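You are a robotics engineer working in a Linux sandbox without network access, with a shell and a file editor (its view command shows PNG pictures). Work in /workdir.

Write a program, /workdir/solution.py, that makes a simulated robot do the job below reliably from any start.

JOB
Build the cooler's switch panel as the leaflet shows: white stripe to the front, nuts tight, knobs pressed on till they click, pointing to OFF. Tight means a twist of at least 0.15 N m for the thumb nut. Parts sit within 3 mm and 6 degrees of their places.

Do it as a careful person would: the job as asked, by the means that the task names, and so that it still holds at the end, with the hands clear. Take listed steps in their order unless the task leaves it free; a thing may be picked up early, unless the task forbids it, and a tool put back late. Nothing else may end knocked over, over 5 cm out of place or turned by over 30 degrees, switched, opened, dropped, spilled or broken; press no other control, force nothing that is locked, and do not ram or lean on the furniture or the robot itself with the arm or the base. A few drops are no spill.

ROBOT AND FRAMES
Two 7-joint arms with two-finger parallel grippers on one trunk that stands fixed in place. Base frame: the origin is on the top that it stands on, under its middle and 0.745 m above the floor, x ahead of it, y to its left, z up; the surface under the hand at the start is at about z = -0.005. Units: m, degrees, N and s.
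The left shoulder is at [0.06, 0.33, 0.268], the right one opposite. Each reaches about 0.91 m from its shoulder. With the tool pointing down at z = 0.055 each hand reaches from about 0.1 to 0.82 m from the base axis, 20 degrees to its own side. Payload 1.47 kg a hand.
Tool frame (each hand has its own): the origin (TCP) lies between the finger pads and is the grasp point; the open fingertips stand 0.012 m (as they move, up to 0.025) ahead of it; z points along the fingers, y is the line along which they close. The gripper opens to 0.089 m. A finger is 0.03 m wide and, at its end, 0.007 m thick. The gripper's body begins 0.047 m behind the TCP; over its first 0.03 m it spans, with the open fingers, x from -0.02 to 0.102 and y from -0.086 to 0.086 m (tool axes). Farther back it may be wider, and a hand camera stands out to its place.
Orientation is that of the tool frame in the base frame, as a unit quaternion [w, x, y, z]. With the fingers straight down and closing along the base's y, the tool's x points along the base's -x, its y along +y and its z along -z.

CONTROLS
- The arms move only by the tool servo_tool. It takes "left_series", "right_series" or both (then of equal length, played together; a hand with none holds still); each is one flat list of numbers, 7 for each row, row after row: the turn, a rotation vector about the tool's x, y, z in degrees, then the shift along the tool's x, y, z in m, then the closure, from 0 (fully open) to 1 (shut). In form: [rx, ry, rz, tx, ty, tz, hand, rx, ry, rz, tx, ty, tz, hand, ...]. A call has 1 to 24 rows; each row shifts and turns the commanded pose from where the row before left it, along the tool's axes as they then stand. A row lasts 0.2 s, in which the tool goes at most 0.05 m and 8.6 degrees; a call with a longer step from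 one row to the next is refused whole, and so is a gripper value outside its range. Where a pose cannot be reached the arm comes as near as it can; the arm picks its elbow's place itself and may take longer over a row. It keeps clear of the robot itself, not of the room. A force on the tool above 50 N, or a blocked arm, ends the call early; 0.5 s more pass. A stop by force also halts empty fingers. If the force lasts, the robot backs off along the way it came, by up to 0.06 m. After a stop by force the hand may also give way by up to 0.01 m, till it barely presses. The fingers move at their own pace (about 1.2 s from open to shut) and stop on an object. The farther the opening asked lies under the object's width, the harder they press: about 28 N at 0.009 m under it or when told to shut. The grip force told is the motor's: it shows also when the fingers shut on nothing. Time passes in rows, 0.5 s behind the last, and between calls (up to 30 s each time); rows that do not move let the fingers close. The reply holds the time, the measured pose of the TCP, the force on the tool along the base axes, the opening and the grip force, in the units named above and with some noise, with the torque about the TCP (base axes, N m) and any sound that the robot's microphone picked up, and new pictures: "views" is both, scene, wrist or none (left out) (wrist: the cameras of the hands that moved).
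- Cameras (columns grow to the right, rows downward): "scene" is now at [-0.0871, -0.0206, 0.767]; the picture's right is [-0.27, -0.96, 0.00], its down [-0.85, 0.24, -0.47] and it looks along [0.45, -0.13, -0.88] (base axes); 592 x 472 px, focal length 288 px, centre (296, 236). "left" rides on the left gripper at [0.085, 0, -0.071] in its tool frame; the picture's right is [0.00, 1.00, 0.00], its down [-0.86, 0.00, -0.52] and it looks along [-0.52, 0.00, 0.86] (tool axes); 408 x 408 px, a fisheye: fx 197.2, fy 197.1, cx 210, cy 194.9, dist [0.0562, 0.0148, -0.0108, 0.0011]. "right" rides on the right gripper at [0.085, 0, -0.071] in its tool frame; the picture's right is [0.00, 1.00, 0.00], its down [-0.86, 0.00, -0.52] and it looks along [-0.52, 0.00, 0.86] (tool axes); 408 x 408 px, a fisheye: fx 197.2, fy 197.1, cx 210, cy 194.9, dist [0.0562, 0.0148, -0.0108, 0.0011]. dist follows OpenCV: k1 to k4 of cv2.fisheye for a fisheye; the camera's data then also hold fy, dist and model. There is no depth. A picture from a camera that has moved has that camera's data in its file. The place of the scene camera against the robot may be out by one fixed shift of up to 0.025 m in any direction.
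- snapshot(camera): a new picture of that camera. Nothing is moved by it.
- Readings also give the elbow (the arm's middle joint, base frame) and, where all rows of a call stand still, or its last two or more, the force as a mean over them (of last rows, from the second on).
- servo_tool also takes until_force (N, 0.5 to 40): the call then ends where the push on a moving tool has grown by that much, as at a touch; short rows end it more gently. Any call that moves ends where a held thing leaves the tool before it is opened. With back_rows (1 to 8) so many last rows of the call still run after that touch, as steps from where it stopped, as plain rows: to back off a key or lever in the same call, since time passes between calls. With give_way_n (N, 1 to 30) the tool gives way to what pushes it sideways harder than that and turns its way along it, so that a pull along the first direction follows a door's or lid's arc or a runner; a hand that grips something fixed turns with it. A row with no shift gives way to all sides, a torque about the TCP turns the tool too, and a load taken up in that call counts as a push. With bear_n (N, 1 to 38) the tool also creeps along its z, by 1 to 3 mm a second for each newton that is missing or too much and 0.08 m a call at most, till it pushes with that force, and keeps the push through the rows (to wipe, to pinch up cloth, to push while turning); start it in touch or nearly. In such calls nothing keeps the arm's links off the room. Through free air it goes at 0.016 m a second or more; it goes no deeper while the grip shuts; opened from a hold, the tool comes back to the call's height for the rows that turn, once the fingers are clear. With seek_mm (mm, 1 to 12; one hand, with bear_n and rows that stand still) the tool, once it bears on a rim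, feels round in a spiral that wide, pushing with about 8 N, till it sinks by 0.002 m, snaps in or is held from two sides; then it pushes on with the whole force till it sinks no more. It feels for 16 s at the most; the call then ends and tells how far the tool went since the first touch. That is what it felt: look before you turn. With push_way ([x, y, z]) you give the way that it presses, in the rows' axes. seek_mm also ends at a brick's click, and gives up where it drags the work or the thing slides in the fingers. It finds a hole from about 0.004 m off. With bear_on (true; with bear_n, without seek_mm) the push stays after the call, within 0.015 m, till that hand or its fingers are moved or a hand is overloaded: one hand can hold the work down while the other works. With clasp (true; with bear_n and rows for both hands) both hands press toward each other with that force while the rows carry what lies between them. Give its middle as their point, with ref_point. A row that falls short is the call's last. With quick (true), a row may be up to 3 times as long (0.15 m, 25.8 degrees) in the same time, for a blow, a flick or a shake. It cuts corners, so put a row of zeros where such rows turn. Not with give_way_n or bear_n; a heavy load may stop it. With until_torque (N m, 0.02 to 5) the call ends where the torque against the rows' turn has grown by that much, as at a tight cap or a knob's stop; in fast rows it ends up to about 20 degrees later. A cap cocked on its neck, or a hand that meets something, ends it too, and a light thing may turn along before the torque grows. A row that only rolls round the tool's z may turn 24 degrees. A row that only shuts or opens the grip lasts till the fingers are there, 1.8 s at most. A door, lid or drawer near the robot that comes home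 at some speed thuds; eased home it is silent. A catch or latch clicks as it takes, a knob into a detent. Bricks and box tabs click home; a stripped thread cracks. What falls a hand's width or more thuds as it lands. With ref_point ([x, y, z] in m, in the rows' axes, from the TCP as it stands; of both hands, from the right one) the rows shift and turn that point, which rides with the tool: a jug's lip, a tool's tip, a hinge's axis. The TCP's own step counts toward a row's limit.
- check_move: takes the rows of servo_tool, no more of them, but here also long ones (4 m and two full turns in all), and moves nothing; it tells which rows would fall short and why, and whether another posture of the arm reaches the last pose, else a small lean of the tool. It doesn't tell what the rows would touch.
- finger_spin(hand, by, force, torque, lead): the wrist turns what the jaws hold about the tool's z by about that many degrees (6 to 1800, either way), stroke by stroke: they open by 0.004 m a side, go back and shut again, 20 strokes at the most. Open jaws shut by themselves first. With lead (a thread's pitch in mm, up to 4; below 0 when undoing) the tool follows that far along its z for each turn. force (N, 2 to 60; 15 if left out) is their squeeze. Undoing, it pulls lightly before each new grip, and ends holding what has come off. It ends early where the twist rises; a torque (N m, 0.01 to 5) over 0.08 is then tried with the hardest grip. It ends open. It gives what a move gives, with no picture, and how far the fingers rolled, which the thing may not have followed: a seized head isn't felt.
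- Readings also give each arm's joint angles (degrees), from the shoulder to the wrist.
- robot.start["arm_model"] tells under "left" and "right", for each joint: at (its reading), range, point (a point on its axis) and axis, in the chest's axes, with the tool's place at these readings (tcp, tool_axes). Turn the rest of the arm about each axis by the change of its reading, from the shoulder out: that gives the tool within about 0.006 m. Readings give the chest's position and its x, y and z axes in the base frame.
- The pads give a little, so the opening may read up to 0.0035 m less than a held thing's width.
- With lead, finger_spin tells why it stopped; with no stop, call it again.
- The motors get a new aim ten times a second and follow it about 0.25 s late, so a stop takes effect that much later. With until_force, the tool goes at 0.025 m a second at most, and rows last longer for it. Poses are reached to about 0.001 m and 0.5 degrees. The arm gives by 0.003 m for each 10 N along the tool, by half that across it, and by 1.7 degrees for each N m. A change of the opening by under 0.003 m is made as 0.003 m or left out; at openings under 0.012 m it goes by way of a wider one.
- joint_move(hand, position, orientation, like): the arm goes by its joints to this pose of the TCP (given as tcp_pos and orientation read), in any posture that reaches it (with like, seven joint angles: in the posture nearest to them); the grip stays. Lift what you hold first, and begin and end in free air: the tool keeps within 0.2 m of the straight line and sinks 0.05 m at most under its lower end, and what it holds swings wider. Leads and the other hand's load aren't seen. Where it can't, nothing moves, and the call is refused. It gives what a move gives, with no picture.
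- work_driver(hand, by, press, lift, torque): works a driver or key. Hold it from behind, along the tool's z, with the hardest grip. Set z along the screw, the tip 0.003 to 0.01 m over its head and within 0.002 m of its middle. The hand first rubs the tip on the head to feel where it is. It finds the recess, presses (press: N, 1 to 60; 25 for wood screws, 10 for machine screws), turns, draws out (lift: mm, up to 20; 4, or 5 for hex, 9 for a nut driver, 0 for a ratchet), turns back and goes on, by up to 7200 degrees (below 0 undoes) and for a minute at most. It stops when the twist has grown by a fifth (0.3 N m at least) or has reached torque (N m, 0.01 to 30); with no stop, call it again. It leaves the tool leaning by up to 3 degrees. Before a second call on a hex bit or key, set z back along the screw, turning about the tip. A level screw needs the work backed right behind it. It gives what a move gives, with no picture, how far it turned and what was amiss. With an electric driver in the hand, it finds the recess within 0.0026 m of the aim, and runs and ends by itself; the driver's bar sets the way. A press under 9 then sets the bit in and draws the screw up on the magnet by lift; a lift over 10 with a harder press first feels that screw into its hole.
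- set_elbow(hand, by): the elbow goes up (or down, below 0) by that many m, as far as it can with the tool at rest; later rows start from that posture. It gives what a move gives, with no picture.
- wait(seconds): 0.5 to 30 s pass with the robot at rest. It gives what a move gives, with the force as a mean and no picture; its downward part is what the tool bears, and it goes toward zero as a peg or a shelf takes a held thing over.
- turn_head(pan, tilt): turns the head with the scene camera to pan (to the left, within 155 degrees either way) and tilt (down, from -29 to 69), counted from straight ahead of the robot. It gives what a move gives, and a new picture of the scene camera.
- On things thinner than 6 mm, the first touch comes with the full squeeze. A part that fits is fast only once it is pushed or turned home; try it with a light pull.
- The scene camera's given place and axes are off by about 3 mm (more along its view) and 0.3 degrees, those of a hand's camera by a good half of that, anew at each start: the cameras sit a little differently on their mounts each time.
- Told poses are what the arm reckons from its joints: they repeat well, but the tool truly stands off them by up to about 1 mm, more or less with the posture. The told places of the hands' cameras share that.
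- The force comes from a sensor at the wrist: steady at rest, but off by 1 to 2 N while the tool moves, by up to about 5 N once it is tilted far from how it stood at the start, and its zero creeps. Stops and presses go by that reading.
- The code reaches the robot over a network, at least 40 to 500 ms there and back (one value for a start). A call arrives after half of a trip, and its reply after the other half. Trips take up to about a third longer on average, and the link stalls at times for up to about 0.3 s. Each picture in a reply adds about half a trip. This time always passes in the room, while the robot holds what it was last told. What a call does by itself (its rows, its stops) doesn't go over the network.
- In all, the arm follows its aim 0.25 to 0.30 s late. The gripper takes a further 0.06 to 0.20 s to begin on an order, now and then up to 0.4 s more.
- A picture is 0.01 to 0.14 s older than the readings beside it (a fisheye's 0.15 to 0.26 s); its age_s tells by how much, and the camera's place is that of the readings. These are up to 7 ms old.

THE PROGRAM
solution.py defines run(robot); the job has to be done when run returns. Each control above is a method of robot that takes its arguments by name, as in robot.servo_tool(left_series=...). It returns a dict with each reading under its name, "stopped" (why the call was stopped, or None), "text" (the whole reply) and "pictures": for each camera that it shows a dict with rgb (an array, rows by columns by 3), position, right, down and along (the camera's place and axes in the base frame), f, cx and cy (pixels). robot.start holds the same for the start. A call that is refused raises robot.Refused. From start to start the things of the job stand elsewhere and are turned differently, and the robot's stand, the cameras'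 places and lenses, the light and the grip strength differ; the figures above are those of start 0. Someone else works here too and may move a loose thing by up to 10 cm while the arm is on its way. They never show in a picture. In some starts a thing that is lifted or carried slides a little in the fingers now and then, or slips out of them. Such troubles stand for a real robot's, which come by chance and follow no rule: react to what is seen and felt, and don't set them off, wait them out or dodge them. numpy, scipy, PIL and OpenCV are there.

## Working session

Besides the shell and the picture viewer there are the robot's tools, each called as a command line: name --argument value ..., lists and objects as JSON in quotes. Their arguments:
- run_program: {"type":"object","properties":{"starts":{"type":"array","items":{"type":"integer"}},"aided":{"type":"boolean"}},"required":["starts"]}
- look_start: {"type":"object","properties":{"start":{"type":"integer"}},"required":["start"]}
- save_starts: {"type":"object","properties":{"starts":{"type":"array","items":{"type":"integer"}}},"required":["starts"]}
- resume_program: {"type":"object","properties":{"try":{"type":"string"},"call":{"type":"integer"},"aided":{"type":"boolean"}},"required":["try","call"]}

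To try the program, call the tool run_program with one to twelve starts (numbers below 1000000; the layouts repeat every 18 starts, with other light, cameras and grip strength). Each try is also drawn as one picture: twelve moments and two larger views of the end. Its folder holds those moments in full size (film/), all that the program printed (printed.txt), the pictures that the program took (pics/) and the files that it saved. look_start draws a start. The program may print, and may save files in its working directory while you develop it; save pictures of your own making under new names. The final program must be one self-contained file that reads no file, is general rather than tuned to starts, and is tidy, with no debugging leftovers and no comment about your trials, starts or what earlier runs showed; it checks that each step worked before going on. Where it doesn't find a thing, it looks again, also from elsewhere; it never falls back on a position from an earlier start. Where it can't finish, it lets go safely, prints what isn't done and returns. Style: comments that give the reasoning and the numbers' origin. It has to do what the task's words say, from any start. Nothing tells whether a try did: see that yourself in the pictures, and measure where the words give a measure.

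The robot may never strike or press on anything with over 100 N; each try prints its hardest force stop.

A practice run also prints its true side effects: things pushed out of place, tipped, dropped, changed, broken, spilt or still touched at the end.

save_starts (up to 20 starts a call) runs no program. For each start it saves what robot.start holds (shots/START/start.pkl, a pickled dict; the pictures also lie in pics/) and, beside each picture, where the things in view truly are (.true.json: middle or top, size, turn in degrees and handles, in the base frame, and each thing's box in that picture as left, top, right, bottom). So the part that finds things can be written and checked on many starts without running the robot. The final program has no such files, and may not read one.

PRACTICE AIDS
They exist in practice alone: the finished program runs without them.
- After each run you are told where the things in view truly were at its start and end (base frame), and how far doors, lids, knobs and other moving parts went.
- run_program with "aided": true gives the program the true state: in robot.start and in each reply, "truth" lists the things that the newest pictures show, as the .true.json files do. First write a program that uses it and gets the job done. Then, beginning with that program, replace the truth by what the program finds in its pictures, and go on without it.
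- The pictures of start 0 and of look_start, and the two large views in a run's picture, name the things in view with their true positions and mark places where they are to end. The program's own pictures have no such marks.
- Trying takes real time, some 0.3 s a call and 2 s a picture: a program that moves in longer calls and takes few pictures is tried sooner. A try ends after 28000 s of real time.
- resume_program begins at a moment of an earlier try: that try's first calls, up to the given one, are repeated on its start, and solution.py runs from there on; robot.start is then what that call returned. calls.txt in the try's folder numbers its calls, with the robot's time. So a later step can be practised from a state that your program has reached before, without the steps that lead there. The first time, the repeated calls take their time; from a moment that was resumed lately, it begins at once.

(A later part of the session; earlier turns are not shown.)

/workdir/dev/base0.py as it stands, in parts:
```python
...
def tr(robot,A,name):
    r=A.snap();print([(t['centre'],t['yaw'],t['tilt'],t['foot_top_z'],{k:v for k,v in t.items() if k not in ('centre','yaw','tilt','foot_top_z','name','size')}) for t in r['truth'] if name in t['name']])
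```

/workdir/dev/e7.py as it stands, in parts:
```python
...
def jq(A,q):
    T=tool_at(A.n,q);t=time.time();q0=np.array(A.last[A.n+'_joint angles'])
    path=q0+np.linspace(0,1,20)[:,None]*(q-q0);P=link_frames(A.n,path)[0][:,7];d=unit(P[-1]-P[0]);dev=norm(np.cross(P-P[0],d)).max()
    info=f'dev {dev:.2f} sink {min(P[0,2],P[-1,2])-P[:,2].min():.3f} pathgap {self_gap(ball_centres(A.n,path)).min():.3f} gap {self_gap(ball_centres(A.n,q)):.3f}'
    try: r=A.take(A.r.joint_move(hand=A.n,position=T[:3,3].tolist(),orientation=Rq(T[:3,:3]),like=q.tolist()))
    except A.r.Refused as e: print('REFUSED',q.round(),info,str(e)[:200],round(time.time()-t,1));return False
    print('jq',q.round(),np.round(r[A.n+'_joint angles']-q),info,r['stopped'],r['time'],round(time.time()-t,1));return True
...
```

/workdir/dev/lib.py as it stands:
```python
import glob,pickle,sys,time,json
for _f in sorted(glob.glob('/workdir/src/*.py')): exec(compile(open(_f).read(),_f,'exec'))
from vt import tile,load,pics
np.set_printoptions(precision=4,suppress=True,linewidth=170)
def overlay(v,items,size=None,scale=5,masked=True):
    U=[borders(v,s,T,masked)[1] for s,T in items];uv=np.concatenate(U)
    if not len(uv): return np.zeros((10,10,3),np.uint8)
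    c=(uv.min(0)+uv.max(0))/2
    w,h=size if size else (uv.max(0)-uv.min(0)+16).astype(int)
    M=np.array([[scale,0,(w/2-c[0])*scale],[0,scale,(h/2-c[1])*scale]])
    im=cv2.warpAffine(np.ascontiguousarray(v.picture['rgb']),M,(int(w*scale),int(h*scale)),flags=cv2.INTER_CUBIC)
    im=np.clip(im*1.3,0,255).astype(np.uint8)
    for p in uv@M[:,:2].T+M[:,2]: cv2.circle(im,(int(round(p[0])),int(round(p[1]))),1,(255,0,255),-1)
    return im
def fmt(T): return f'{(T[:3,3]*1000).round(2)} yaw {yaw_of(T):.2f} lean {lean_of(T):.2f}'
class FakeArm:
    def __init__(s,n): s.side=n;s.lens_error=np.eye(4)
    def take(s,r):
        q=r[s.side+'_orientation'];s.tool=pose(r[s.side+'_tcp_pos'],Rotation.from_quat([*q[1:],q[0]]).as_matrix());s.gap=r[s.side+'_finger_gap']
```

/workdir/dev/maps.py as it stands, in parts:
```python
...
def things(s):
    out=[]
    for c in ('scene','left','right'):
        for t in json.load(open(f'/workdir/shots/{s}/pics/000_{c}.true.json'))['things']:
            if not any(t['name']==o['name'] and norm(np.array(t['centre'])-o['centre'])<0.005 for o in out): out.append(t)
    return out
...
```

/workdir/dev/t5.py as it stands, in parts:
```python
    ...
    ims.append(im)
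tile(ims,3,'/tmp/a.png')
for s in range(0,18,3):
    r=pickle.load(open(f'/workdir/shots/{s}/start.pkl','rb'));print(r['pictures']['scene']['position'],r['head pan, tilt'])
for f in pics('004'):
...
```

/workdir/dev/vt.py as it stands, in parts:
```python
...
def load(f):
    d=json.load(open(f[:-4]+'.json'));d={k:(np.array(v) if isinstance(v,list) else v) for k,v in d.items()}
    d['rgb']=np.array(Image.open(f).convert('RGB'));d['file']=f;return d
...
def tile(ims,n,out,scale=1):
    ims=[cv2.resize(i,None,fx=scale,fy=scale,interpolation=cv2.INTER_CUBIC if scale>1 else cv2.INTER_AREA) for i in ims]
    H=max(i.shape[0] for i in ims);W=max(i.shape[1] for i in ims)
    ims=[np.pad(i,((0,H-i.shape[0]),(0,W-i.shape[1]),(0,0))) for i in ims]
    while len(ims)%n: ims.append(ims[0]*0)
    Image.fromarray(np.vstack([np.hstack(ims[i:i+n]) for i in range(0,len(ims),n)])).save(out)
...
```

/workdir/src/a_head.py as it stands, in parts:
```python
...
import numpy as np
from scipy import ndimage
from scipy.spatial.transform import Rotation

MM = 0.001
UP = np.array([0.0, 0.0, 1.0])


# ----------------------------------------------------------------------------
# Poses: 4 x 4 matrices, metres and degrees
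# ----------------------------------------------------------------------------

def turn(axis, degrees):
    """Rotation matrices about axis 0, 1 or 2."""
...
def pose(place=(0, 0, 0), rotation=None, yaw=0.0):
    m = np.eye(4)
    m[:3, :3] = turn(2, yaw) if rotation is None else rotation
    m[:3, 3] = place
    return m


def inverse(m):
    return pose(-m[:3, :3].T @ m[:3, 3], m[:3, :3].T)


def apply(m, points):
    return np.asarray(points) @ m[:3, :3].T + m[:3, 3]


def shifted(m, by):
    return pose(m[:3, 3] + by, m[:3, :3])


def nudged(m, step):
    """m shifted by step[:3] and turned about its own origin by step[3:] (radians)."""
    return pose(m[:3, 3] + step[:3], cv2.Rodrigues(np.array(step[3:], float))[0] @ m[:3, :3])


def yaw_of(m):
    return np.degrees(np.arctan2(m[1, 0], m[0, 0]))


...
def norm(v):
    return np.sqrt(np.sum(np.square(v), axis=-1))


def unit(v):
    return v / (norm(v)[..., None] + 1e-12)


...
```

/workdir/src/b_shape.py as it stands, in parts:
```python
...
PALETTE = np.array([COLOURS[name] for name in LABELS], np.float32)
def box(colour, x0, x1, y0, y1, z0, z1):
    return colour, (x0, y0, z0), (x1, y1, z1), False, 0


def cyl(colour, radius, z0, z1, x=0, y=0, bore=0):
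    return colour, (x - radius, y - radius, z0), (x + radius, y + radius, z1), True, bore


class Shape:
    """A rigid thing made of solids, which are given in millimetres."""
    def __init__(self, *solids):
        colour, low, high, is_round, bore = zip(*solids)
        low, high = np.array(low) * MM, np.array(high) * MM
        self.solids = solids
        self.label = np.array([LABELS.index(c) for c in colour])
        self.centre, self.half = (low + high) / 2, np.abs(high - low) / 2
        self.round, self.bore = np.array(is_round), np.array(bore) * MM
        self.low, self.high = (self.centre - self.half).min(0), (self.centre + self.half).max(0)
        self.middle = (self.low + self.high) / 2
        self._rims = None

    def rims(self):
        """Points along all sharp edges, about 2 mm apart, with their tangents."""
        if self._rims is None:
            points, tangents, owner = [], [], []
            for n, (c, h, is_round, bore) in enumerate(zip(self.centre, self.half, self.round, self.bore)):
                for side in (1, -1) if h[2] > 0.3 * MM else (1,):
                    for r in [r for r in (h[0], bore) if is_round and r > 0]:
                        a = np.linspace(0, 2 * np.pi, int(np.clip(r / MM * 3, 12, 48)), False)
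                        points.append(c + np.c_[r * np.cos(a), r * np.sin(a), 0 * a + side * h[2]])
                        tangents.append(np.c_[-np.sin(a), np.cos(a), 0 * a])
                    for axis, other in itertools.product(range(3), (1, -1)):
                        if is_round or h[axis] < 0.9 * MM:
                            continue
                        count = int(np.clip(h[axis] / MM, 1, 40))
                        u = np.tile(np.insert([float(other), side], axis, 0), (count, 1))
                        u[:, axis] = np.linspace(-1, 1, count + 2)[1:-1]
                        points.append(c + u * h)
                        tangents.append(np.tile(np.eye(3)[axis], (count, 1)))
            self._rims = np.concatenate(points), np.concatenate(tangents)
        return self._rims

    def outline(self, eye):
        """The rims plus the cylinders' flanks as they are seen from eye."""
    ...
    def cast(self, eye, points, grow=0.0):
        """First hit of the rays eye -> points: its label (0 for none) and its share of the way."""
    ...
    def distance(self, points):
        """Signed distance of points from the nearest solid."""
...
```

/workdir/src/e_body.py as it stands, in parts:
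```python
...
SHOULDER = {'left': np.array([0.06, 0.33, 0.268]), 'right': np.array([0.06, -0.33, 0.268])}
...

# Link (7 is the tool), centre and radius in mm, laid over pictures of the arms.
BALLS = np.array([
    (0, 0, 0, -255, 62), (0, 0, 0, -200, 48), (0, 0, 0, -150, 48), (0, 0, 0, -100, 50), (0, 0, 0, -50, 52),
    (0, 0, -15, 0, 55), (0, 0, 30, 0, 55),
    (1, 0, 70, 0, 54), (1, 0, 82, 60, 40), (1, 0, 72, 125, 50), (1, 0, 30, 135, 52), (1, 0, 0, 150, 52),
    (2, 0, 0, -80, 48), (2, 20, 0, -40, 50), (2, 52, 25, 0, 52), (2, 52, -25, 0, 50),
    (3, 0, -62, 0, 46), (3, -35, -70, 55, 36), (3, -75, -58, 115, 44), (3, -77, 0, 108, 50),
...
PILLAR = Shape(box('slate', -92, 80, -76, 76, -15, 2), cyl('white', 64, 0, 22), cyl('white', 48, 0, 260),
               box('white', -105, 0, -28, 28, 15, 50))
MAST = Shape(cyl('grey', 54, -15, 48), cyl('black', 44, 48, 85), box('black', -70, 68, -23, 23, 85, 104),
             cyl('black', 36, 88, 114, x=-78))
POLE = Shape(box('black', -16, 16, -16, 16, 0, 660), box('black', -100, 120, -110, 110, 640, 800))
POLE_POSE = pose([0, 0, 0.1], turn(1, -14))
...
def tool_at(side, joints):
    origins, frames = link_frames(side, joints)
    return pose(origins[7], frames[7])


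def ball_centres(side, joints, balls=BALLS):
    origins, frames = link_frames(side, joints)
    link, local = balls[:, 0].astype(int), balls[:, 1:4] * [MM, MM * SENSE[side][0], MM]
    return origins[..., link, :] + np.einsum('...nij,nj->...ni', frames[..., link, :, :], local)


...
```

```bash
cd /workdir; python - <<'E'
s=open('src/a_head.py').read()
s=s.replace("from scipy import ndimage\n","from scipy.sparse.csgraph import dijkstra\nfrom scipy.spatial import Delaunay\n")
s=s.replace('''UP = np.array([0.0, 0.0, 1.0])
''','''UP = np.array([0.0, 0.0, 1.0])


class Trouble(Exception):
    """A step did not go as meant; the message says what was seen or felt."""
''')
open('src/a_head.py','w').write(s)
s=open('src/b_shape.py').read()
s=s.replace("        self._rims = None\n\n    def rims","        self.size = norm(self.high - self.middle)\n        self._rims = None\n\n    def rims")
s=s.replace("points, tangents, owner = [], [], []","points, tangents = [], []").replace("for n, (c, h, is_round, bore) in enumerate(zip(self.centre, self.half, self.round, self.bore)):","for c, h, is_round, bore in zip(self.centre, self.half, self.round, self.bore):")
s+='''class Thing:
    """A shape somewhere in the room; its pose is None while it has not been found."""

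    def __init__(self, name, shape, at=None):
        self.name, self.shape, self.pose = name, shape, at

    @property
    def middle(self):
        return apply(self.pose, self.shape.middle)

    def gap(self, centres, radii, enough=0.07):
        """Room between this thing and each ball; more than enough is not worked out."""
        local = apply(inverse(self.pose), centres)
        gaps = norm(local - np.clip(local, self.shape.low, self.shape.high))
        close = gaps - radii < enough
        gaps[close] = self.shape.distance(local[close])
        return gaps - radii

    def hides(self, eye, points, grow=1.5 * MM):
        back = inverse(self.pose)
        hidden = norm(np.cross(unit(points - eye), self.middle - eye)) < self.shape.size + 2 * grow
        if hidden.any():
            hidden[hidden] = self.shape.cast(apply(back, eye), apply(back, points[hidden]), grow)[1] < 1
        return hidden


'''
open('src/b_shape.py','w').write(s)
E
cat > src/c_models.py <<'E'
# ----------------------------------------------------------------------------
# The panel's parts, measured in millimetres from close pictures.  Each has its
# origin under its middle; on the chassis x runs to the right and y to the back.
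# ----------------------------------------------------------------------------

def switch_shape(colour):
    return Shape(box(colour, -14.7, 14.7, -12.7, 12.7, 0, 21), cyl(colour, 4.7, 21, 27.4), cyl('white', 3, 27.4, 40),
                 *[box('brass', x - 2.1, x + 2.1, 12.7, 21, 4.6, 5.1) for x in (-7.5, 0, 7.5)])


def switch_frame(colour, x):
    return [box(colour, x - 18.5, x + 18.5, -16.5, -13.6, 11, 17.4),
            *[box(colour, x + s * 15.7, x + s * 18.5, -13.6, 13.6, 11, 17.4) for s in (1, -1)],
            *[box(colour, x + s * 11.1, x + s * 18.5, 13.6, 16.5, 11, 17.4) for s in (1, -1)]]


CHASSIS = Shape(box('wood', -162.5, 162.5, -43.5, 43.5, 0, 6), box('cream', -147.8, 147.8, -28.8, 28.8, 6, 11),
                *switch_frame('blue', -72), *switch_frame('black', 0), *switch_frame('yellow', 72),
                cyl('red', 11.4, 11, 17.3, x=-36, bore=8.5), cyl('green', 12.4, 11, 17.3, x=36, bore=9.5),
                box('cream', 102, 118, -18, 18, 11, 23),
                *[s for x in (-137, 137) for s in (cyl('cream', 6, 11, 34, x=x), cyl('steel', 2.8, 34, 55, x=x))])
PLATE = Shape(box('navy', -148, 148, -29, 29, 0, 26), box('white', -144, 144, -29.2, -29, 8.5, 16.7),
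              *[cyl('hole', r, 25.9, 26.1, x=x) for x, r in
                ((-137, 3.4), (-72, 5.7), (-36, 6.75), (0, 5.7), (36, 7.2), (72, 5.7), (137, 3.4))])
LAMP = Shape(cyl('red', 7.7, 0, 12), cyl('red', 5.75, 12, 29.8))
FUSE = Shape(cyl('green', 8.8, 0, 12.8), cyl('green', 6.45, 12.8, 30.5))
CAPACITOR = Shape(box('slate', -8.6, 8.6, -17.6, 17.6, 0, 20.9), box('grey', -8.6, 8.6, -17.6, 17.6, 20.9, 21))
NUT = Shape(cyl('brass', 7, 0, 5), cyl('brass', 10.8, 5, 14.2), cyl('hole', 3, 14.1, 14.3))
KNOB = Shape(cyl('flank', 19.2, 0, 16), cyl('white', 18.5, 16, 17.7), box('red', -1.2, 1.2, 4.3, 16.7, 17.7, 17.9))

# The leaflet is a tent card.  It is found by the foot of its face, which leans
# back from there; all that lies behind the face counts as solid.
LEAFLET_FOOT = Shape(box('white', -210, 210, 0, 25, 0, 2), box('grey', -240, 240, -20, 25, 0, 1))
LEAFLET = Shape(box('white', -210, 210, 0, 150, 0, 305))
LEAFLET_LEAN = pose(rotation=turn(0, -30))
WALL = Shape(box('wood', -3000, 3000, 0, 1000, -100, 2000))


def fingertip(gap):
    """How far the tips stand ahead of the TCP: the fingers swing on 55 mm links."""
    return np.sqrt(0.055 ** 2 - (gap / 2 - 0.009) ** 2) - 0.0298


def finger_shape(gap):
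    g, tip = gap / 2 / MM, fingertip(gap) / MM
    return Shape(*[solid for s in (1, -1) for solid in (
        box('hole', -15, 15, s * g, s * (g + 7), tip - 38, tip),
        box('hole', -15, 15, s * (g + 2), s * (g + 12), tip - 45, tip - 18),
        box('hole', -18, 18, s * g, s * (g + 40), tip - 75, tip - 38))])


E
cat > src/d_vision.py <<'E'
# ----------------------------------------------------------------------------
# Pictures
# ----------------------------------------------------------------------------

def camera_of(picture):
    axes = np.c_[picture['right'], picture['down'], picture['along']]
    return pose(picture['position'], Rotation.from_matrix(axes).as_matrix())


def sample(image, uv):
    uv = np.asarray(uv, np.float32)
    return cv2.remap(image, uv[..., 0], uv[..., 1], cv2.INTER_CUBIC, borderMode=cv2.BORDER_REPLICATE)


class View:
    """One picture, with its camera's pose and with what stood in its way at the time."""

    def __init__(self, picture, told, arm, screens, centres, radii):
        self.picture, self.told, self.arm = picture, told, arm
        self.screens = [Thing(t.name, t.shape, t.pose) for t in screens]
        self.centres, self.radii = centres, radii
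        self._rgb = None

    @property
    def rgb(self):
        if self._rgb is None:
            self._rgb = cv2.GaussianBlur(np.asarray(self.picture['rgb'], np.float32), (0, 0), 0.6)
        return self._rgb

    @property
    def camera(self):
        return self.told @ self.arm.lens_error if self.arm else self.told

    @property
    def eye(self):
        return self.camera[:3, 3]

    def pixels(self, local):
        """Pixels of points that are given in the camera's own frame."""
        p = self.picture
        radius = norm(local[..., :2]) + 1e-12
        if p.get('model') == 'fisheye':
            angle = np.minimum(np.arctan2(radius, local[..., 2]), 1.5)
            scale = angle * np.polyval([*p['dist'][::-1], 1], angle ** 2) / radius
        else:
            scale = 1 / np.maximum(local[..., 2], 1e-3)
        return local[..., :2] * scale[..., None] * [p['f'], p.get('fy', p['f'])] + [p['cx'], p['cy']]

    def project(self, points):
        return self.pixels(apply(inverse(self.camera), points))

    def shows(self, points, subject=None, grow=1.5 * MM):
        """Whether points of the shape subject are inside the picture with nothing else before them."""
        uv, eye = self.project(points), self.eye
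        size = np.array(np.shape(self.picture['rgb'])[1::-1])
        ok = ((uv > 4) & (uv < size - 5)).all(-1)
        if self.arm:
            # The fisheye's corners are black and the gripper fills its lowest quarter.
            ok &= (norm(uv - size / 2) < 205) & (uv[..., 1] < self.picture['cy'] + 100)
        for screen in self.screens:
            if screen.shape is not subject:
                ok[ok] = ~screen.hides(eye, points[ok], grow)
        rays, balls = points[ok] - eye, self.centres - eye
        along = np.clip(unit(rays) @ balls.T, 0, None)
        ok[ok] = ~((norm(balls) ** 2 - along ** 2 < (self.radii + grow) ** 2) & (along < norm(rays)[:, None])).any(1)
        return ok


# ----------------------------------------------------------------------------
# Finding: pictures are laid together into a chart of the bench from above
# ----------------------------------------------------------------------------

def tint(rgb, bench):
    """Colours against the bench's, as lightness and two hues.  Shade only changes the first."""
    r, g, b = np.moveaxis(np.log((np.maximum(rgb, 0) / bench + 0.2) / 1.2), -1, 0)
    return np.stack([(r + g + b) / 3, r - g, (r + g) / 2 - b], -1).astype(np.float32)


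TINTS = tint(PALETTE, PALETTE[0])


def blurred(image, width):
    return cv2.GaussianBlur(np.asarray(image, np.float32), (0, 0), width)


class Chart:
    """A level slice through the things on the bench, in which all views agree on them."""
    CELL = 3 * MM

    def __init__(self, views, height, centre=(0.3, 0.0), span=(0.66, 1.08)):
        rows, columns = (2 * np.array(span) / (4 * self.CELL)).astype(int)
        self.corner = np.array([centre[0] - span[0], centre[1] - span[1], height])
        size = (4 * columns, 4 * rows)
        coarse = self.points(np.stack(np.mgrid[:rows, :columns], -1) * 4 + 1.5)
        total, self.weight = np.zeros((*size[::-1], 4), np.float32), np.full(size[::-1], 1e-9, np.float32)
        for view in views:
            shown = view.shows(coarse.reshape(-1, 3), grow=8 * MM).reshape(rows, columns)
            if shown.sum() < 30:
                continue
            sharpness = shown * (view.picture['f'] * (view.eye[2] - height) / norm(coarse - view.eye) ** 2) ** 2
            rgb = sample(view.rgb, cv2.resize(view.project(coarse), size))
            tints = tint(rgb, cv2.resize(self.bench_colour(rgb[2::4, 2::4], sharpness), size))
            detail = np.abs(blurred(tints[..., 0], 0.7) - blurred(tints[..., 0], 2.5))
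            weight = cv2.resize(sharpness, size, interpolation=cv2.INTER_NEAREST)
            total += np.dstack([tints, detail]) * weight[..., None]
            self.weight += weight
        total /= self.weight[..., None]
        self.tints, self.detail = total[..., :3], total[..., 3]

    @staticmethod
    def bench_colour(rgb, weight):
        """The bare bench's colour all over one view: the commonest colour, with its soft shadows."""
        logs = np.log(np.maximum(rgb, 0) + 10)

        def like(colour):
            off = logs - colour
            return (np.abs(off.mean(-1)) < 0.25) & (np.ptp(off, axis=-1) < 0.09) & (weight > 0)

        seen = logs[weight > 0]
        bare = max((like(c) for c in seen[::len(seen) // 25]), key=lambda mask: weight[mask].sum())
        usual = np.median(rgb[bare], 0)
        bare = like(np.log(usual + 10))[..., None] * np.ones(3)
        return (blurred(rgb * bare, 2.5) + 0.01 * usual) / (blurred(bare, 2.5) + 0.01) + 1e-3

    def points(self, cells):
        return self.corner + np.insert(np.asarray(cells, float), 2, 0, -1) * self.CELL

    def read(self, layer, points):
        cells = np.rint((points - self.corner)[..., :2] / self.CELL).astype(int)
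        cells = np.clip(cells, 0, np.array(self.weight.shape) - 1)
        return layer[cells[..., 0], cells[..., 1]]

    def likeness(self, shape, yaw=0.0, rim=3):
        """For each cell, how like the shape with a rim of bare bench it looks there (1 at best)."""
        n = int(norm(np.maximum(-shape.low, shape.high)[:2]) / self.CELL) + rim + 1
        grid = (self.points(np.stack(np.mgrid[-n:n + 1, -n:n + 1], -1)) - self.corner) @ turn(2, yaw)
        inside = ((grid >= shape.low) & (grid <= shape.high)).all(-1)
        label = np.zeros(inside.shape, int)
        label[inside] = shape.cast(20 * UP, grid[inside])[0]
        window = cv2.dilate(np.float32(label > 0), cv2.getStructuringElement(cv2.MORPH_ELLIPSE, (2 * rim + 1,) * 2))
        pattern = blurred(TINTS[label], 0.8) * window[..., None]

        def slide(image, kernel):
            return cv2.filter2D(image, -1, kernel, borderType=cv2.BORDER_CONSTANT)

        shared = sum(slide(self.tints[..., c], pattern[..., c]) for c in range(3))
        return 2 * shared / (slide((self.tints ** 2).sum(-1), window) + (pattern ** 2).sum())

    def find(self, shape, yaws, rim=3):
        """The likeness and the pose of a shape where it fits best."""
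        found = []
        for yaw in yaws:
            _, best, _, cell = cv2.minMaxLoc(self.likeness(shape, yaw, rim))
            found.append((best, pose(self.points(cell[::-1]), yaw=yaw)))
        return max(found, key=lambda f: f[0])

    def wall(self, chassis):
        """The pose of the line behind the chassis where the grey bench meets the reddish wall."""
        along, back = np.meshgrid(np.arange(-0.7, 0.7, 0.01), np.arange(0.25, 0.7, 0.005))
        found = []
        for yaw in np.arange(-14.0, 14.1):
            frame = chassis @ pose(yaw=yaw)
            points = apply(frame, np.dstack([along, back, 0 * back]))
            red, seen = np.clip(self.read(self.tints, points)[..., 1], 0, 0.15), self.read(self.weight, points) > 1
            step = ((red[6:] - red[:-6]) * seen[6:] * seen[:-6]).sum(1)
            step = np.convolve(step, np.ones(5), 'same')
            found.append((step.max(), frame @ pose([0, back[step.argmax() + 3, 0], 0])))
        return max(found, key=lambda f: f[0])[1]


# ----------------------------------------------------------------------------
# Measuring: fit a shape's outline to the edges in one or more pictures
# ----------------------------------------------------------------------------

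def borders(view, shape, at):
    """Outline points where one colour meets another: points, pixels, normals, both labels."""
    eye = apply(inverse(at), view.eye)
    points, tangents = shape.outline(eye)
    pixel = norm(points - eye)[:, None] / view.picture['f']
    across = unit(np.cross(tangents, points - eye)) * pixel
    # Both colours have to be over a pixel wide, or blur would merge two edges.
    probes = np.concatenate([points + s * across for s in (-1.2, -0.1, 0.1, 1.2)])
    label = shape.cast(eye, probes)[0].reshape(4, -1)
    keep = (label[0] == label[1]) & (label[1] != label[2]) & (label[2] == label[3])
    keep[keep] = view.shows(apply(at, points[keep]), shape)
    points, tangents, across = points[keep], tangents[keep], across[keep]
    uv, ahead, beside = view.project(apply(at, np.array([points, points + tangents * 1e-4, points + across])))
    normal = unit(ahead - uv)[:, ::-1] * [1, -1]
    normal *= np.sign(((beside - uv) * normal).sum(1))[:, None]
    return points, uv, normal, label[1, keep], label[2, keep]


def contrast(step, before, after):
    """How strongly colour steps (points x samples x 3) go the way their labels promise."""
    promised = PALETTE[after] - PALETTE[before]
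    signed = np.einsum('nkc,nc->nk', step, unit(promised))
    # Between like colours the light decides which side is brighter.
    return np.where(norm(promised)[:, None] > 60, signed, np.abs(step.sum(-1)) / np.sqrt(3))


def match(view, shape, at, reach):
    """Seeks each border point's edge within reach pixels: points, normals, pixels, weights."""
    points, uv, normal, before, after = borders(view, shape, at)
    if not len(points):
        return points, normal, uv, np.zeros(0)
    offsets = np.arange(-reach - 1, reach + 1.01, 0.5)
    profile = sample(view.rgb, uv[:, None] + offsets[:, None] * normal[:, None])
    slope = contrast(profile[:, 2:] - profile[:, :-2], before, after)
    left, mid, right = slope[:, :-2], slope[:, 1:-1], slope[:, 2:]
    peak = (mid >= left) & (mid > right) & (mid > 0)
    best = (peak * mid * np.exp(-(offsets[2:-2] / reach) ** 2)).argmax(1)
    left, mid, right, peak = (a[np.arange(len(best)), best] for a in (left, mid, right, peak))
    found = offsets[2:-2][best] + peak * 0.25 * (left - right) / np.minimum(left - 2 * mid + right, -1e-6)
    # Grain gives slopes of about 3 grey levels a pixel.
    weight = peak * np.clip((mid - 3) / 9, 0, 1)
    return points, normal, uv + found[:, None] * normal, weight


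def misfit(view, matched, at, camera=None):
    points, normal, found, _ = matched
    local = apply(inverse(view.camera if camera is None else camera) @ at, points)
    return ((view.pixels(local) - found) * normal).sum(1)


def solve(residual, weight, spread, width):
    """One robust Gauss-Newton step; spread is each unknown's prior scatter (0 keeps it fixed)."""
    spread = np.asarray(spread, float)
    x, free = np.zeros(len(spread)), np.flatnonzero(spread)
    r0 = residual(x)
    slope = np.stack([(residual(1e-5 * np.eye(len(x))[i]) - r0) / 1e-5 for i in free], 1)
    for _ in range(5):
        weighted = slope.T * weight / (1 + ((r0 + slope @ x[free]) / width) ** 2) ** 2
        x[free] = -np.linalg.solve(weighted @ slope + np.diag(spread[free] ** -2), weighted @ r0)
    return x


ON_BENCH = (0.01, 0.01, 0, 0, 0, 0.3)
LEVEL = (0.01, 0.01, 0.01, 0, 0, 0.3)
FREE = (0.01, 0.01, 0.01, 0.2, 0.2, 0.2)


def refine(views, shape, at, spread=ON_BENCH, reaches=(5, 3, 2, 2)):
    """The pose near at that fits best, and the share of the outline that is found there."""
    quality = 0.0
    for reach in reaches:
        matched = [match(v, shape, at, reach) for v in views]
        weight = np.concatenate([m[3] for m in matched])
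        if weight.sum() < 6:
            return at, 0.0

        def residual(x):
            return np.concatenate([misfit(v, m, nudged(at, x)) for v, m in zip(views, matched)])

        x = solve(residual, weight, spread, reach / 2)
        quality = np.mean(np.sqrt(weight) * (np.abs(residual(x)) < 0.9))
        at = nudged(at, x)
    return at, quality


E
cd dev; cat > t6.py <<'E'
from maps import *
FIX=[Thing('mast',MAST,pose()),Thing('pole',POLE,POLE_POSE)]+[Thing('pillar',PILLAR,pose([.06,y,0])) for y in (.33,-.33)]
ims=[]
for s in range(18):
    r=pickle.load(open(f'/workdir/shots/{s}/start.pkl','rb'));T={t['name']:t for t in things(s)}
    C=np.concatenate([ball_centres(k,r[k+'_joint angles']) for k in SHOULDER]);R=np.tile(BALLS[:,4]*MM,2)
    p=r['pictures']['scene'];v=View(p,camera_of(p),None,FIX,C,R);t=time.time()
    ch=Chart([v],0.003);t1=time.time()-t;q,P=ch.find(CHASSIS,range(-180,0,5));t2=time.time()-t
    W=ch.wall(P);c2=Chart([v],-0.005,apply(P,[0,0.22,0]),(0.45,0.45));ql,L=c2.find(LEAFLET_FOOT,yaw_of(P)+np.arange(-15,16,2.5),0)
    tc=T.get('panel chassis');tl=T['panel leaflet'];TL=pose(tl['centre'],yaw=tl['yaw'])@pose([0,-.0965,0])
    print(s,f'{q:.2f}',(P[:2,3]-tc['centre'][:2],yaw_of(P)-tc['yaw']) if tc else fmt(P),f'| {ql:.2f}',(inverse(TL)@L)[:2,3],round(yaw_of(inverse(TL)@L),1),'| wall',apply(inverse(W),tl['centre'])[1].round(3),round(yaw_of(W),1),np.round([t1,t2,time.time()-t],2))
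    im=np.clip(128+ch.tints@np.array([[1,1,1],[.5,-.5,0],[.33,.33,-.67]])*150,0,255).astype(np.uint8);im[ch.weight<1]=0
    for S,M in ((CHASSIS,P),(LEAFLET_FOOT,L),(Shape(box('red',-700,700,0,2,0,2)),W)):
        for u in (apply(M,S.rims()[0])-ch.corner)/ch.CELL: cv2.circle(im,(int(u[1]),int(u[0])),1,(255,0,255),-1)
    ims.append(im[::-1,::-1])
tile(ims,4,'/tmp/a.png',0.68)
E
python t6.py
```

```text
0 0.72 (array([-0.   ,  0.002]), np.float64(-2.0)) | 0.88 [-0.0002  0.0054] -1.0 | wall -0.118 -42.0 [0.1  2.15 2.43]
1 0.36 (array([0.016, 0.003]), np.float64(1.0)) | 0.89 [-0.3939 -0.3759] -2.0 | wall -0.208 -86.0 [0.09 2.14 2.42]
2 0.63 (array([ 0.017, -0.005]), np.float64(2.0)) | 0.88 [0.0161 0.0181] 0.5 | wall -0.133 -47.0 [0.09 2.1  2.37]
3 0.66 (array([ 0.014, -0.021]), np.float64(-1.0)) | 0.92 [ 0.0253 -0.0022] -1.0 | wall -0.146 -49.0 [0.09 2.12 2.41]
4 0.78 (array([0.023, 0.002]), np.float64(-1.0)) | 0.83 [0.0226 0.0252] 0.0 | wall -0.139 -43.0 [0.09 2.11 2.39]
5 0.65 (array([-0.002, -0.004]), np.float64(-1.0)) | 0.78 [-0.0003 -0.0017] -1.0 | wall -0.106 -43.0 [0.09 2.11 2.39]
6 0.70 (array([-0.  ,  0.01]), np.float64(-1.0)) | 0.83 [-0.0321  0.0099] 4.0 | wall -0.1 -137.0 [0.09 2.12 2.4 ]
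7 0.62 (array([ 0.007, -0.014]), np.float64(-1.0)) | 0.89 [ 0.0283 -0.0017] -0.0 | wall -0.152 -42.0 [0.09 2.11 2.39]
8 0.55 [798. 354.   3.] yaw -135.00 lean 0.00 | 0.40 [-0.0007  0.2009] -37.0 | wall -0.28 -131.0 [0.08 2.11 2.38]
9 0.41 (array([0.638, 0.571]), np.float64(6.0)) | 0.45 [-0.2854  0.5351] 1.0 | wall -0.84 -78.0 [0.08 2.14 2.42]
10 0.59 (array([0.016, 0.   ]), np.float64(-2.0)) | 0.83 [-0.0092  0.0163] 0.5 | wall -0.13 -132.0 [0.08 2.14 2.43]
11 0.67 (array([ 0.004, -0.013]), np.float64(2.0)) | 0.94 [0.016  0.0001] -1.0 | wall -0.128 -48.0 [0.09 2.15 2.44]
12 0.79 (array([0.011, 0.003]), np.float64(2.0)) | 0.89 [0.     0.0215] 0.0 | wall -0.133 -92.0 [0.09 2.14 2.42]
13 0.49 (array([ 0.002, -0.012]), np.float64(1.0)) | 0.84 [0.0069 0.0082] 0.5 | wall -0.159 -90.0 [0.09 2.13 2.42]
14 0.63 (array([ 0.004, -0.021]), np.float64(-1.0)) | 0.93 [ 0.0179 -0.0014] 0.0 | wall -0.112 -49.0 [0.09 2.14 2.42]
15 0.77 (array([0.02 , 0.012]), np.float64(1.0)) | 0.90 [-0.0078  0.0267] 0.0 | wall -0.169 -96.0 [0.09 2.11 2.38]
16 0.62 (array([0.025, 0.008]), np.float64(2.0)) | 0.84 [-0.0332  0.0189] -0.5 | wall -0.134 -132.0 [0.08 2.1  2.38]
17 0.54 [840. 330.   3.] yaw -115.00 lean 0.00 | 0.33 [-0.2021  0.3634] -28.5 | wall -0.336 -113.0 [0.08 2.07 2.34]
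```

View /tmp/a.png

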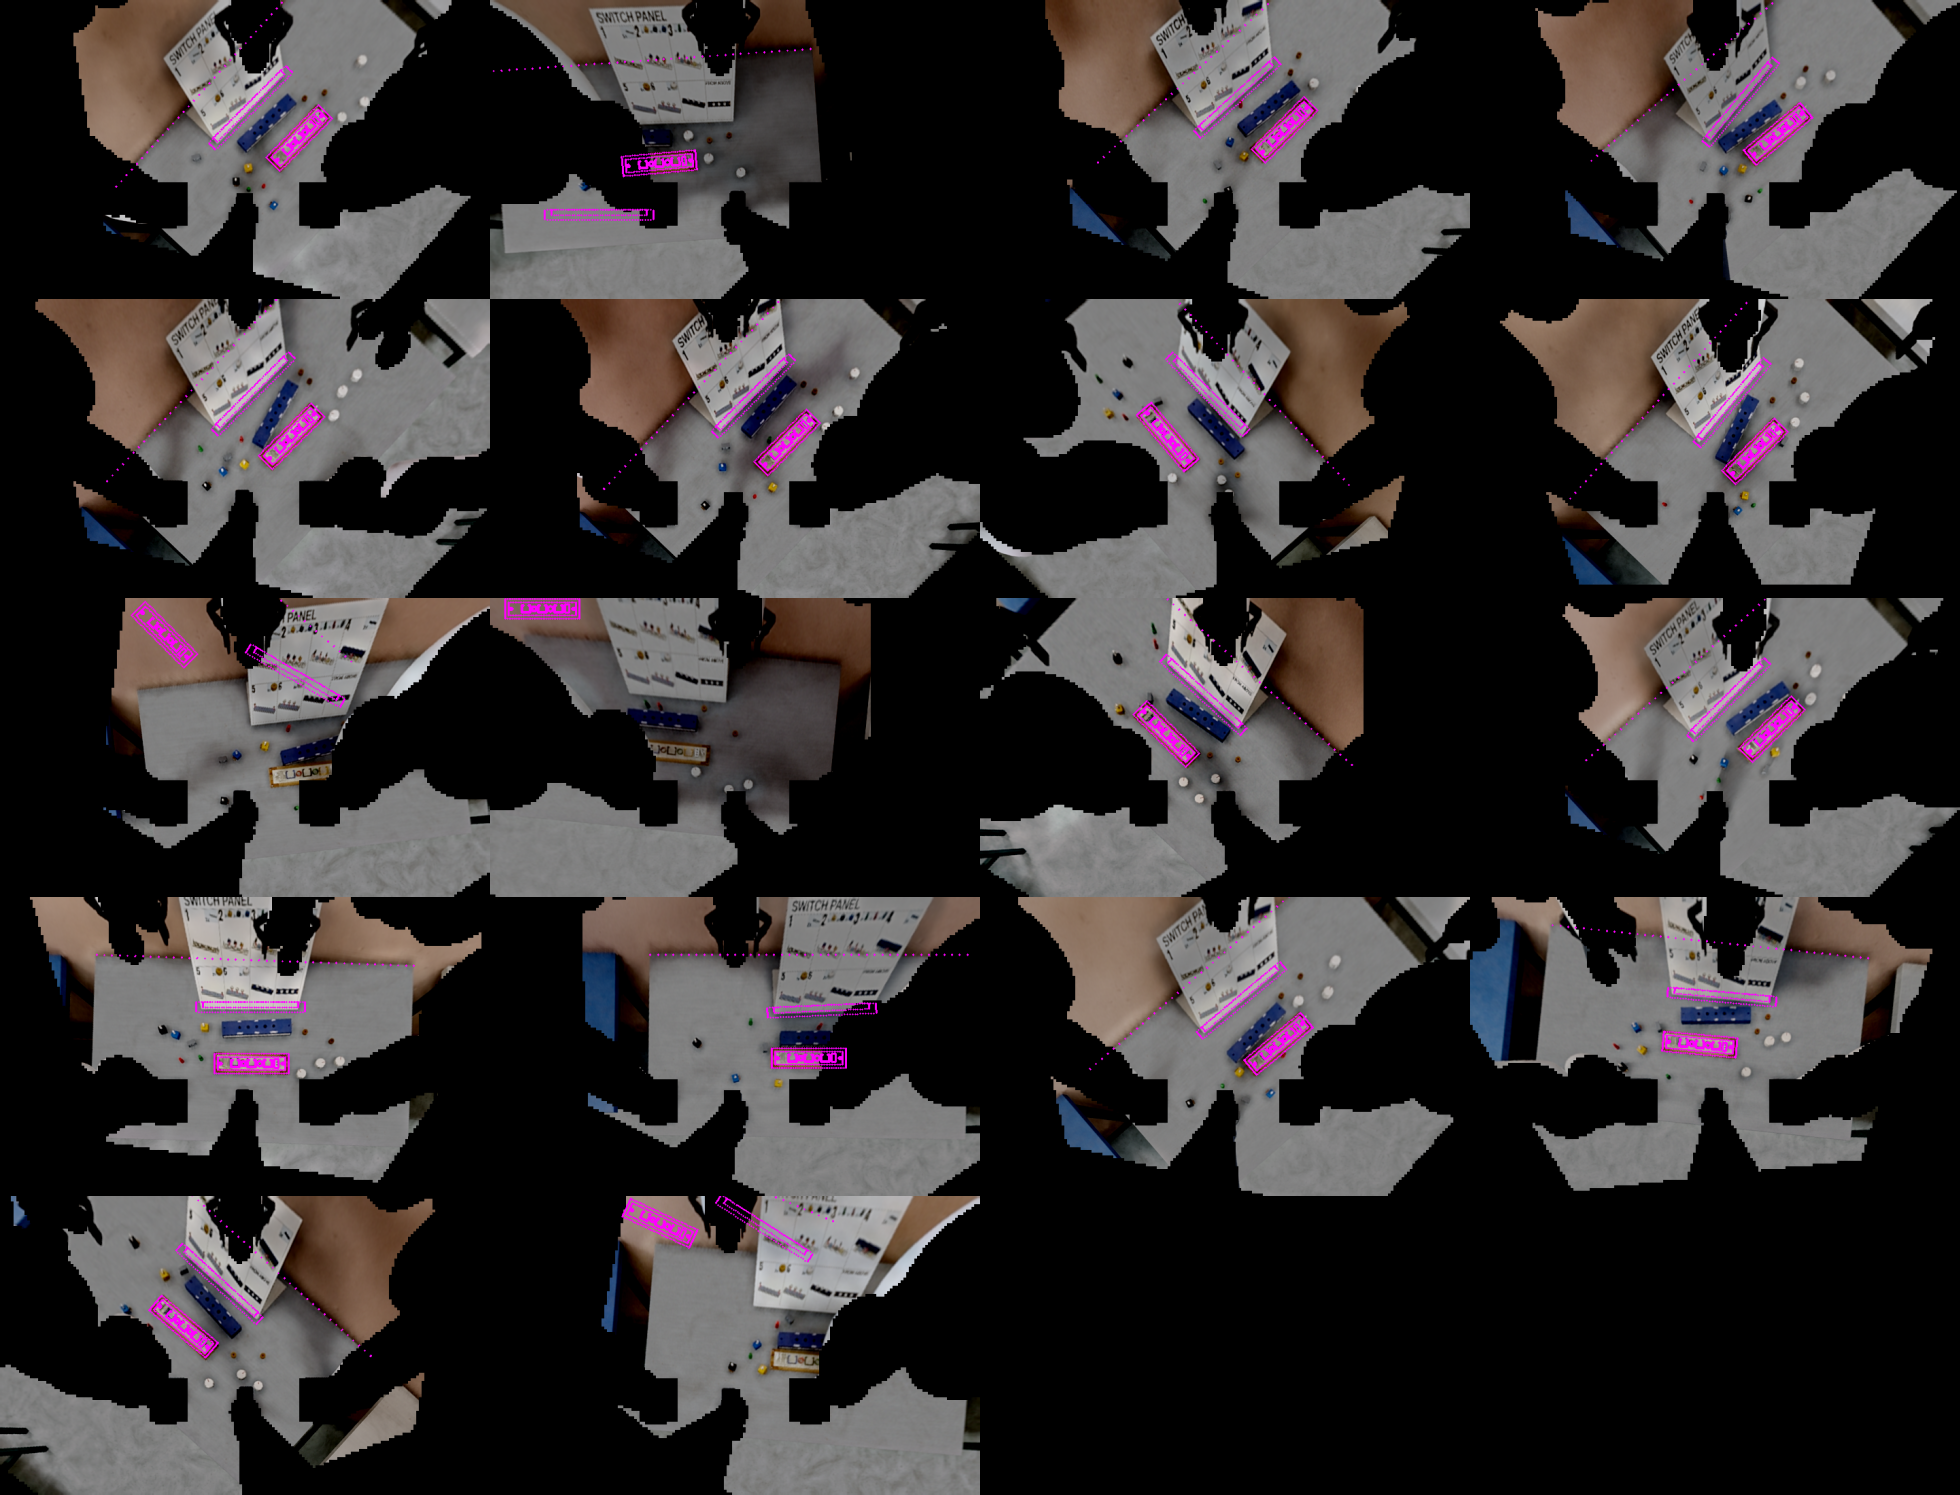

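```bash
cd /workdir; python - <<'E'
s=open('src/d_vision.py').read()
a=s.index("        window = cv2.dilate");b=s.index("    def find(self")
s=s[:a]+'''        window = cv2.dilate(np.float32(label > 0), cv2.getStructuringElement(cv2.MORPH_ELLIPSE, (2 * rim + 1,) * 2))
        window = (window / window.sum())[..., None]
        pattern = blurred(TINTS[label], 0.8)
        mean = (pattern * window).sum((0, 1))

        def slide(image, kernel):
            return sum(cv2.filter2D(image[..., c], -1, kernel[..., c], borderType=cv2.BORDER_CONSTANT)
                       for c in range(kernel.shape[-1]))

        # Lin's concordance: 0 on any plain surface, and 1 only where the colours themselves agree.
        shared, plain = slide(self.tints, window * pattern), slide(self.tints, window * mean)
        power = slide((self.tints ** 2).sum(-1, keepdims=True), window) + (window * pattern ** 2).sum()
        return 2 * (shared - plain) / (power - 2 * plain)

'''+s[b:]
s+='''def find_leaflet(views, chassis):
    """The leaflet's pose: the place behind the chassis where its outline lies on the most edges."""
    u = np.linspace(0.04, 0.96, 12)[:, None]
    corners = np.array([[x, 0, z] for x, z in ((-0.21, 0), (0.21, 0), (0.21, LEAFLET.high[2]), (-0.21, LEAFLET.high[2]))])
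    rim = np.concatenate([a + u * (b - a) for a, b in zip(corners, np.roll(corners, -1, 0))])
    inward = np.repeat([UP, [-1, 0, 0], -UP, [1, 0, 0]], len(u), 0) * 8 * MM
    places = apply(chassis, np.mgrid[-0.25:0.25:0.01, 0.1:0.34:0.01, 0:1].reshape(3, -1).T)
    found = []
    for yaw in yaw_of(chassis) + np.arange(-18, 18.1, 3):
        frame = pose(yaw=yaw) @ LEAFLET_LEAN
        score = 0
        for view in views:
            inner, outer = (sample(view.rgb, view.project(places[:, None] + apply(frame, rim + s * inward))) for s in (1, -1))
            # The median along each side leaves out a hand that hangs before it.
            step = np.median(np.log((np.abs(inner) + 20) / (np.abs(outer) + 20)).reshape(len(places), 4, -1, 3), 2)
            score = score + np.minimum(norm(step), 0.25).sum(1)
        found += [(score[i], shifted(frame, places[i])) for i in np.argsort(-score)[:3]]
    found.sort(key=lambda f: -f[0])
    return max((refine(views, LEAFLET_FACE, at, reaches=(6, 4, 3, 2)) for _, at in found[:6]), key=lambda f: f[1])


'''
open('src/d_vision.py','w').write(s)
s=open('src/c_models.py').read()
a=s.index("# The leaflet is");b=s.index("WALL =")
s=s[:a]+'''# The leaflet is a tent card.  Its origin is the middle of its face's foot, from
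# where the face leans back; all that lies behind the face counts as solid.
LEAFLET_FACE = Shape(box('flank', -210, 210, 0, 0.1, 0, 300))
LEAFLET = Shape(box('white', -210, 210, 0, 20, 0, 300), box('white', -210, 210, 0, 170, 0, 200))
LEAFLET_LEAN = pose(rotation=turn(0, -28))
'''+s[b:]
open('src/c_models.py','w').write(s)
E
cd dev; cat > t6.py <<'E'
from maps import *
FIX=[Thing('mast',MAST,pose()),Thing('pole',POLE,POLE_POSE)]+[Thing('pillar',PILLAR,pose([.06,y,0])) for y in (.33,-.33)]
ims=[]
for s in range(18):
    r=pickle.load(open(f'/workdir/shots/{s}/start.pkl','rb'));T={t['name']:t for t in things(s)};V=[]
    for cam in ('scene','left','right'):
        K={k:BALLS[(BALLS[:,0]<5)|(k!=cam)] for k in SHOULDER}
        C=np.concatenate([ball_centres(k,r[k+'_joint angles'],K[k]) for k in SHOULDER]);R=np.concatenate([K[k][:,4]*MM for k in K])
        F=[Thing('f',finger_shape(.089),tool_at(k,r[k+'_joint angles'])) for k in K]
        p=r['pictures'][cam];V.append(View(p,camera_of(p),None if cam=='scene' else FakeArm(cam),FIX+F,C,R))
    t=time.time()
    ch=Chart(V[:1],0.003,(0.35,0),(0.4,0.7));t1=time.time()-t;q,P=ch.find(CHASSIS,range(-180,0,5));t2=time.time()-t;P[2,3]=-0.005
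    W=Chart(V[:1],-.005).wall(P);L,ql=find_leaflet(V[:1],P);L2,ql2=find_leaflet(V[1:],P)
    tc=T.get('panel chassis');tl=T['panel leaflet'];TL=pose(tl['centre'],yaw=tl['yaw'])@pose([0,-.0965,0])
    print(s,f'{q:.2f}',(P[:2,3]-tc['centre'][:2],float(yaw_of(P)-tc['yaw'])) if tc else fmt(P),f'| {ql:.2f}',(inverse(TL)@L)[:2,3],round(yaw_of(inverse(TL)@L),1),f'| {ql2:.2f}',(inverse(TL)@L2)[:2,3],round(yaw_of(inverse(TL)@L2),1),'| wall',apply(inverse(W),tl['centre'])[1].round(3),round(yaw_of(W),1),np.round([t1,t2,time.time()-t],2))
    if s in(0,9,12,15): ims+=[overlay(v,[(LEAFLET_FACE,pose([*TL[:2,3],tl['foot_top_z'][0]],TL[:3,:3])@LEAFLET_LEAN)],(320,240),1.5) for v in V]
tile(ims,3,'/tmp/a.png')
E
sed -i 's/borders(v,s,T,masked)/borders(v,s,T)/' lib.py; python t6.py
```

```text
0 0.61 (array([0.001, 0.001]), -2.0) | 0.82 [-0.0046  0.006 ] 0.1 | 0.91 [ 0.002  -0.0002] 0.0 | wall -0.119 -43.0 [0.05 1.31 2.02]
1 0.45 (array([0.017, 0.002]), 1.0) | 0.81 [0.0037 0.0233] -0.1 | 0.89 [0.0002 0.0018] -0.1 | wall -0.214 -86.0 [0.03 1.33 2.  ]
2 0.54 (array([ 0.018, -0.003]), 2.0) | 0.70 [0.0068 0.0167] -0.5 | 0.76 [-0.0019 -0.0025] -0.2 | wall -0.14 -47.0 [0.03 1.27 1.93]
3 0.63 (array([ 0.012, -0.019]), -1.0) | 0.76 [ 0.0269 -0.0019] 0.3 | 0.85 [-0.0001 -0.0005] -0.6 | wall -0.151 -49.0 [0.03 1.26 1.92]
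4 0.69 (array([0.024, 0.001]), -1.0) | 0.72 [0.0103 0.0245] -0.2 | 0.81 [ 0.0012 -0.0005] 0.3 | wall -0.149 -42.0 [0.03 1.27 1.93]
5 0.69 (array([-0.004, -0.002]), -1.0) | 0.85 [-0.0051 -0.0006] -0.1 | 0.84 [-0.0009 -0.0032] -0.4 | wall -0.11 -44.0 [0.03 1.27 1.94]
6 0.60 (array([-0.002,  0.009]), -1.0) | 0.79 [-0.0007 -0.0031] 0.9 | 0.76 [0.0064 0.0041] 1.7 | wall -0.109 -137.0 [0.03 1.26 1.97]
7 0.52 (array([ 0.008, -0.015]), -1.0) | 0.84 [ 0.0114 -0.0004] -0.3 | 0.80 [-0.0032 -0.0014] -0.5 | wall -0.151 -43.0 [0.03 1.32 2.01]
8 0.38 [ 187. -274.   -5.] yaw -85.00 lean 0.00 | 0.77 [-0.007   0.0113] -0.8 | 0.72 [-0.0001 -0.0029] -0.2 | wall -0.129 -83.0 [0.03 1.31 2.02]
9 0.52 (array([ 0.006, -0.003]), 1.0) | 0.65 [0.0066 0.0137] 1.6 | 0.65 [ 0.0026 -0.0007] 0.5 | wall -0.133 -96.0 [0.03 1.28 1.97]
10 0.52 (array([ 0.014, -0.001]), -2.0) | 0.64 [-0.0021  0.0174] 0.5 | 0.67 [ 0.0003 -0.0001] 0.3 | wall -0.144 -133.0 [0.03 1.31 2.03]
11 0.52 (array([ 0.005, -0.014]), 2.0) | 0.79 [ 0.005  -0.0007] -0.1 | 0.96 [-0.0001  0.0023] -0.0 | wall -0.13 -49.0 [0.04 1.34 2.04]
12 0.67 (array([0.012, 0.005]), 2.0) | 0.83 [-0.0085  0.0188] -0.5 | 0.95 [-0.0014 -0.0001] -0.2 | wall -0.139 -92.0 [0.03 1.32 2.01]
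13 0.40 (array([ 0.003, -0.01 ]), 1.0) | 0.73 [0.0207 0.009 ] 1.0 | 0.77 [-0.0027  0.0016] 0.2 | wall -0.17 -90.0 [0.03 1.31 2.02]
14 0.50 (array([ 0.005, -0.019]), -1.0) | 0.73 [ 0.004 -0.02 ] 0.0 | 0.74 [ 0.0103 -0.0026] -0.1 | wall -0.119 -49.0 [0.03 1.29 2.  ]
15 0.62 (array([0.021, 0.014]), 1.0) | 0.73 [-0.0149 -0.002 ] -2.0 | 0.72 [-0.0019 -0.0014] -0.2 | wall -0.175 -96.0 [0.03 1.31 2.02]
16 0.55 (array([0.023, 0.004]), 2.0) | 0.73 [-0.0134  0.0196] 0.1 | 0.83 [-0.0021  0.0014] -0.2 | wall -0.145 -133.0 [0.03 1.3  1.98]
17 0.36 [ 226. -322.   -5.] yaw -95.00 lean 0.00 | 0.73 [0.0002 0.0224] -1.2 | 0.58 [-0.001  -0.0036] -0.6 | wall -0.164 -95.0 [0.03 1.29 1.96]
```

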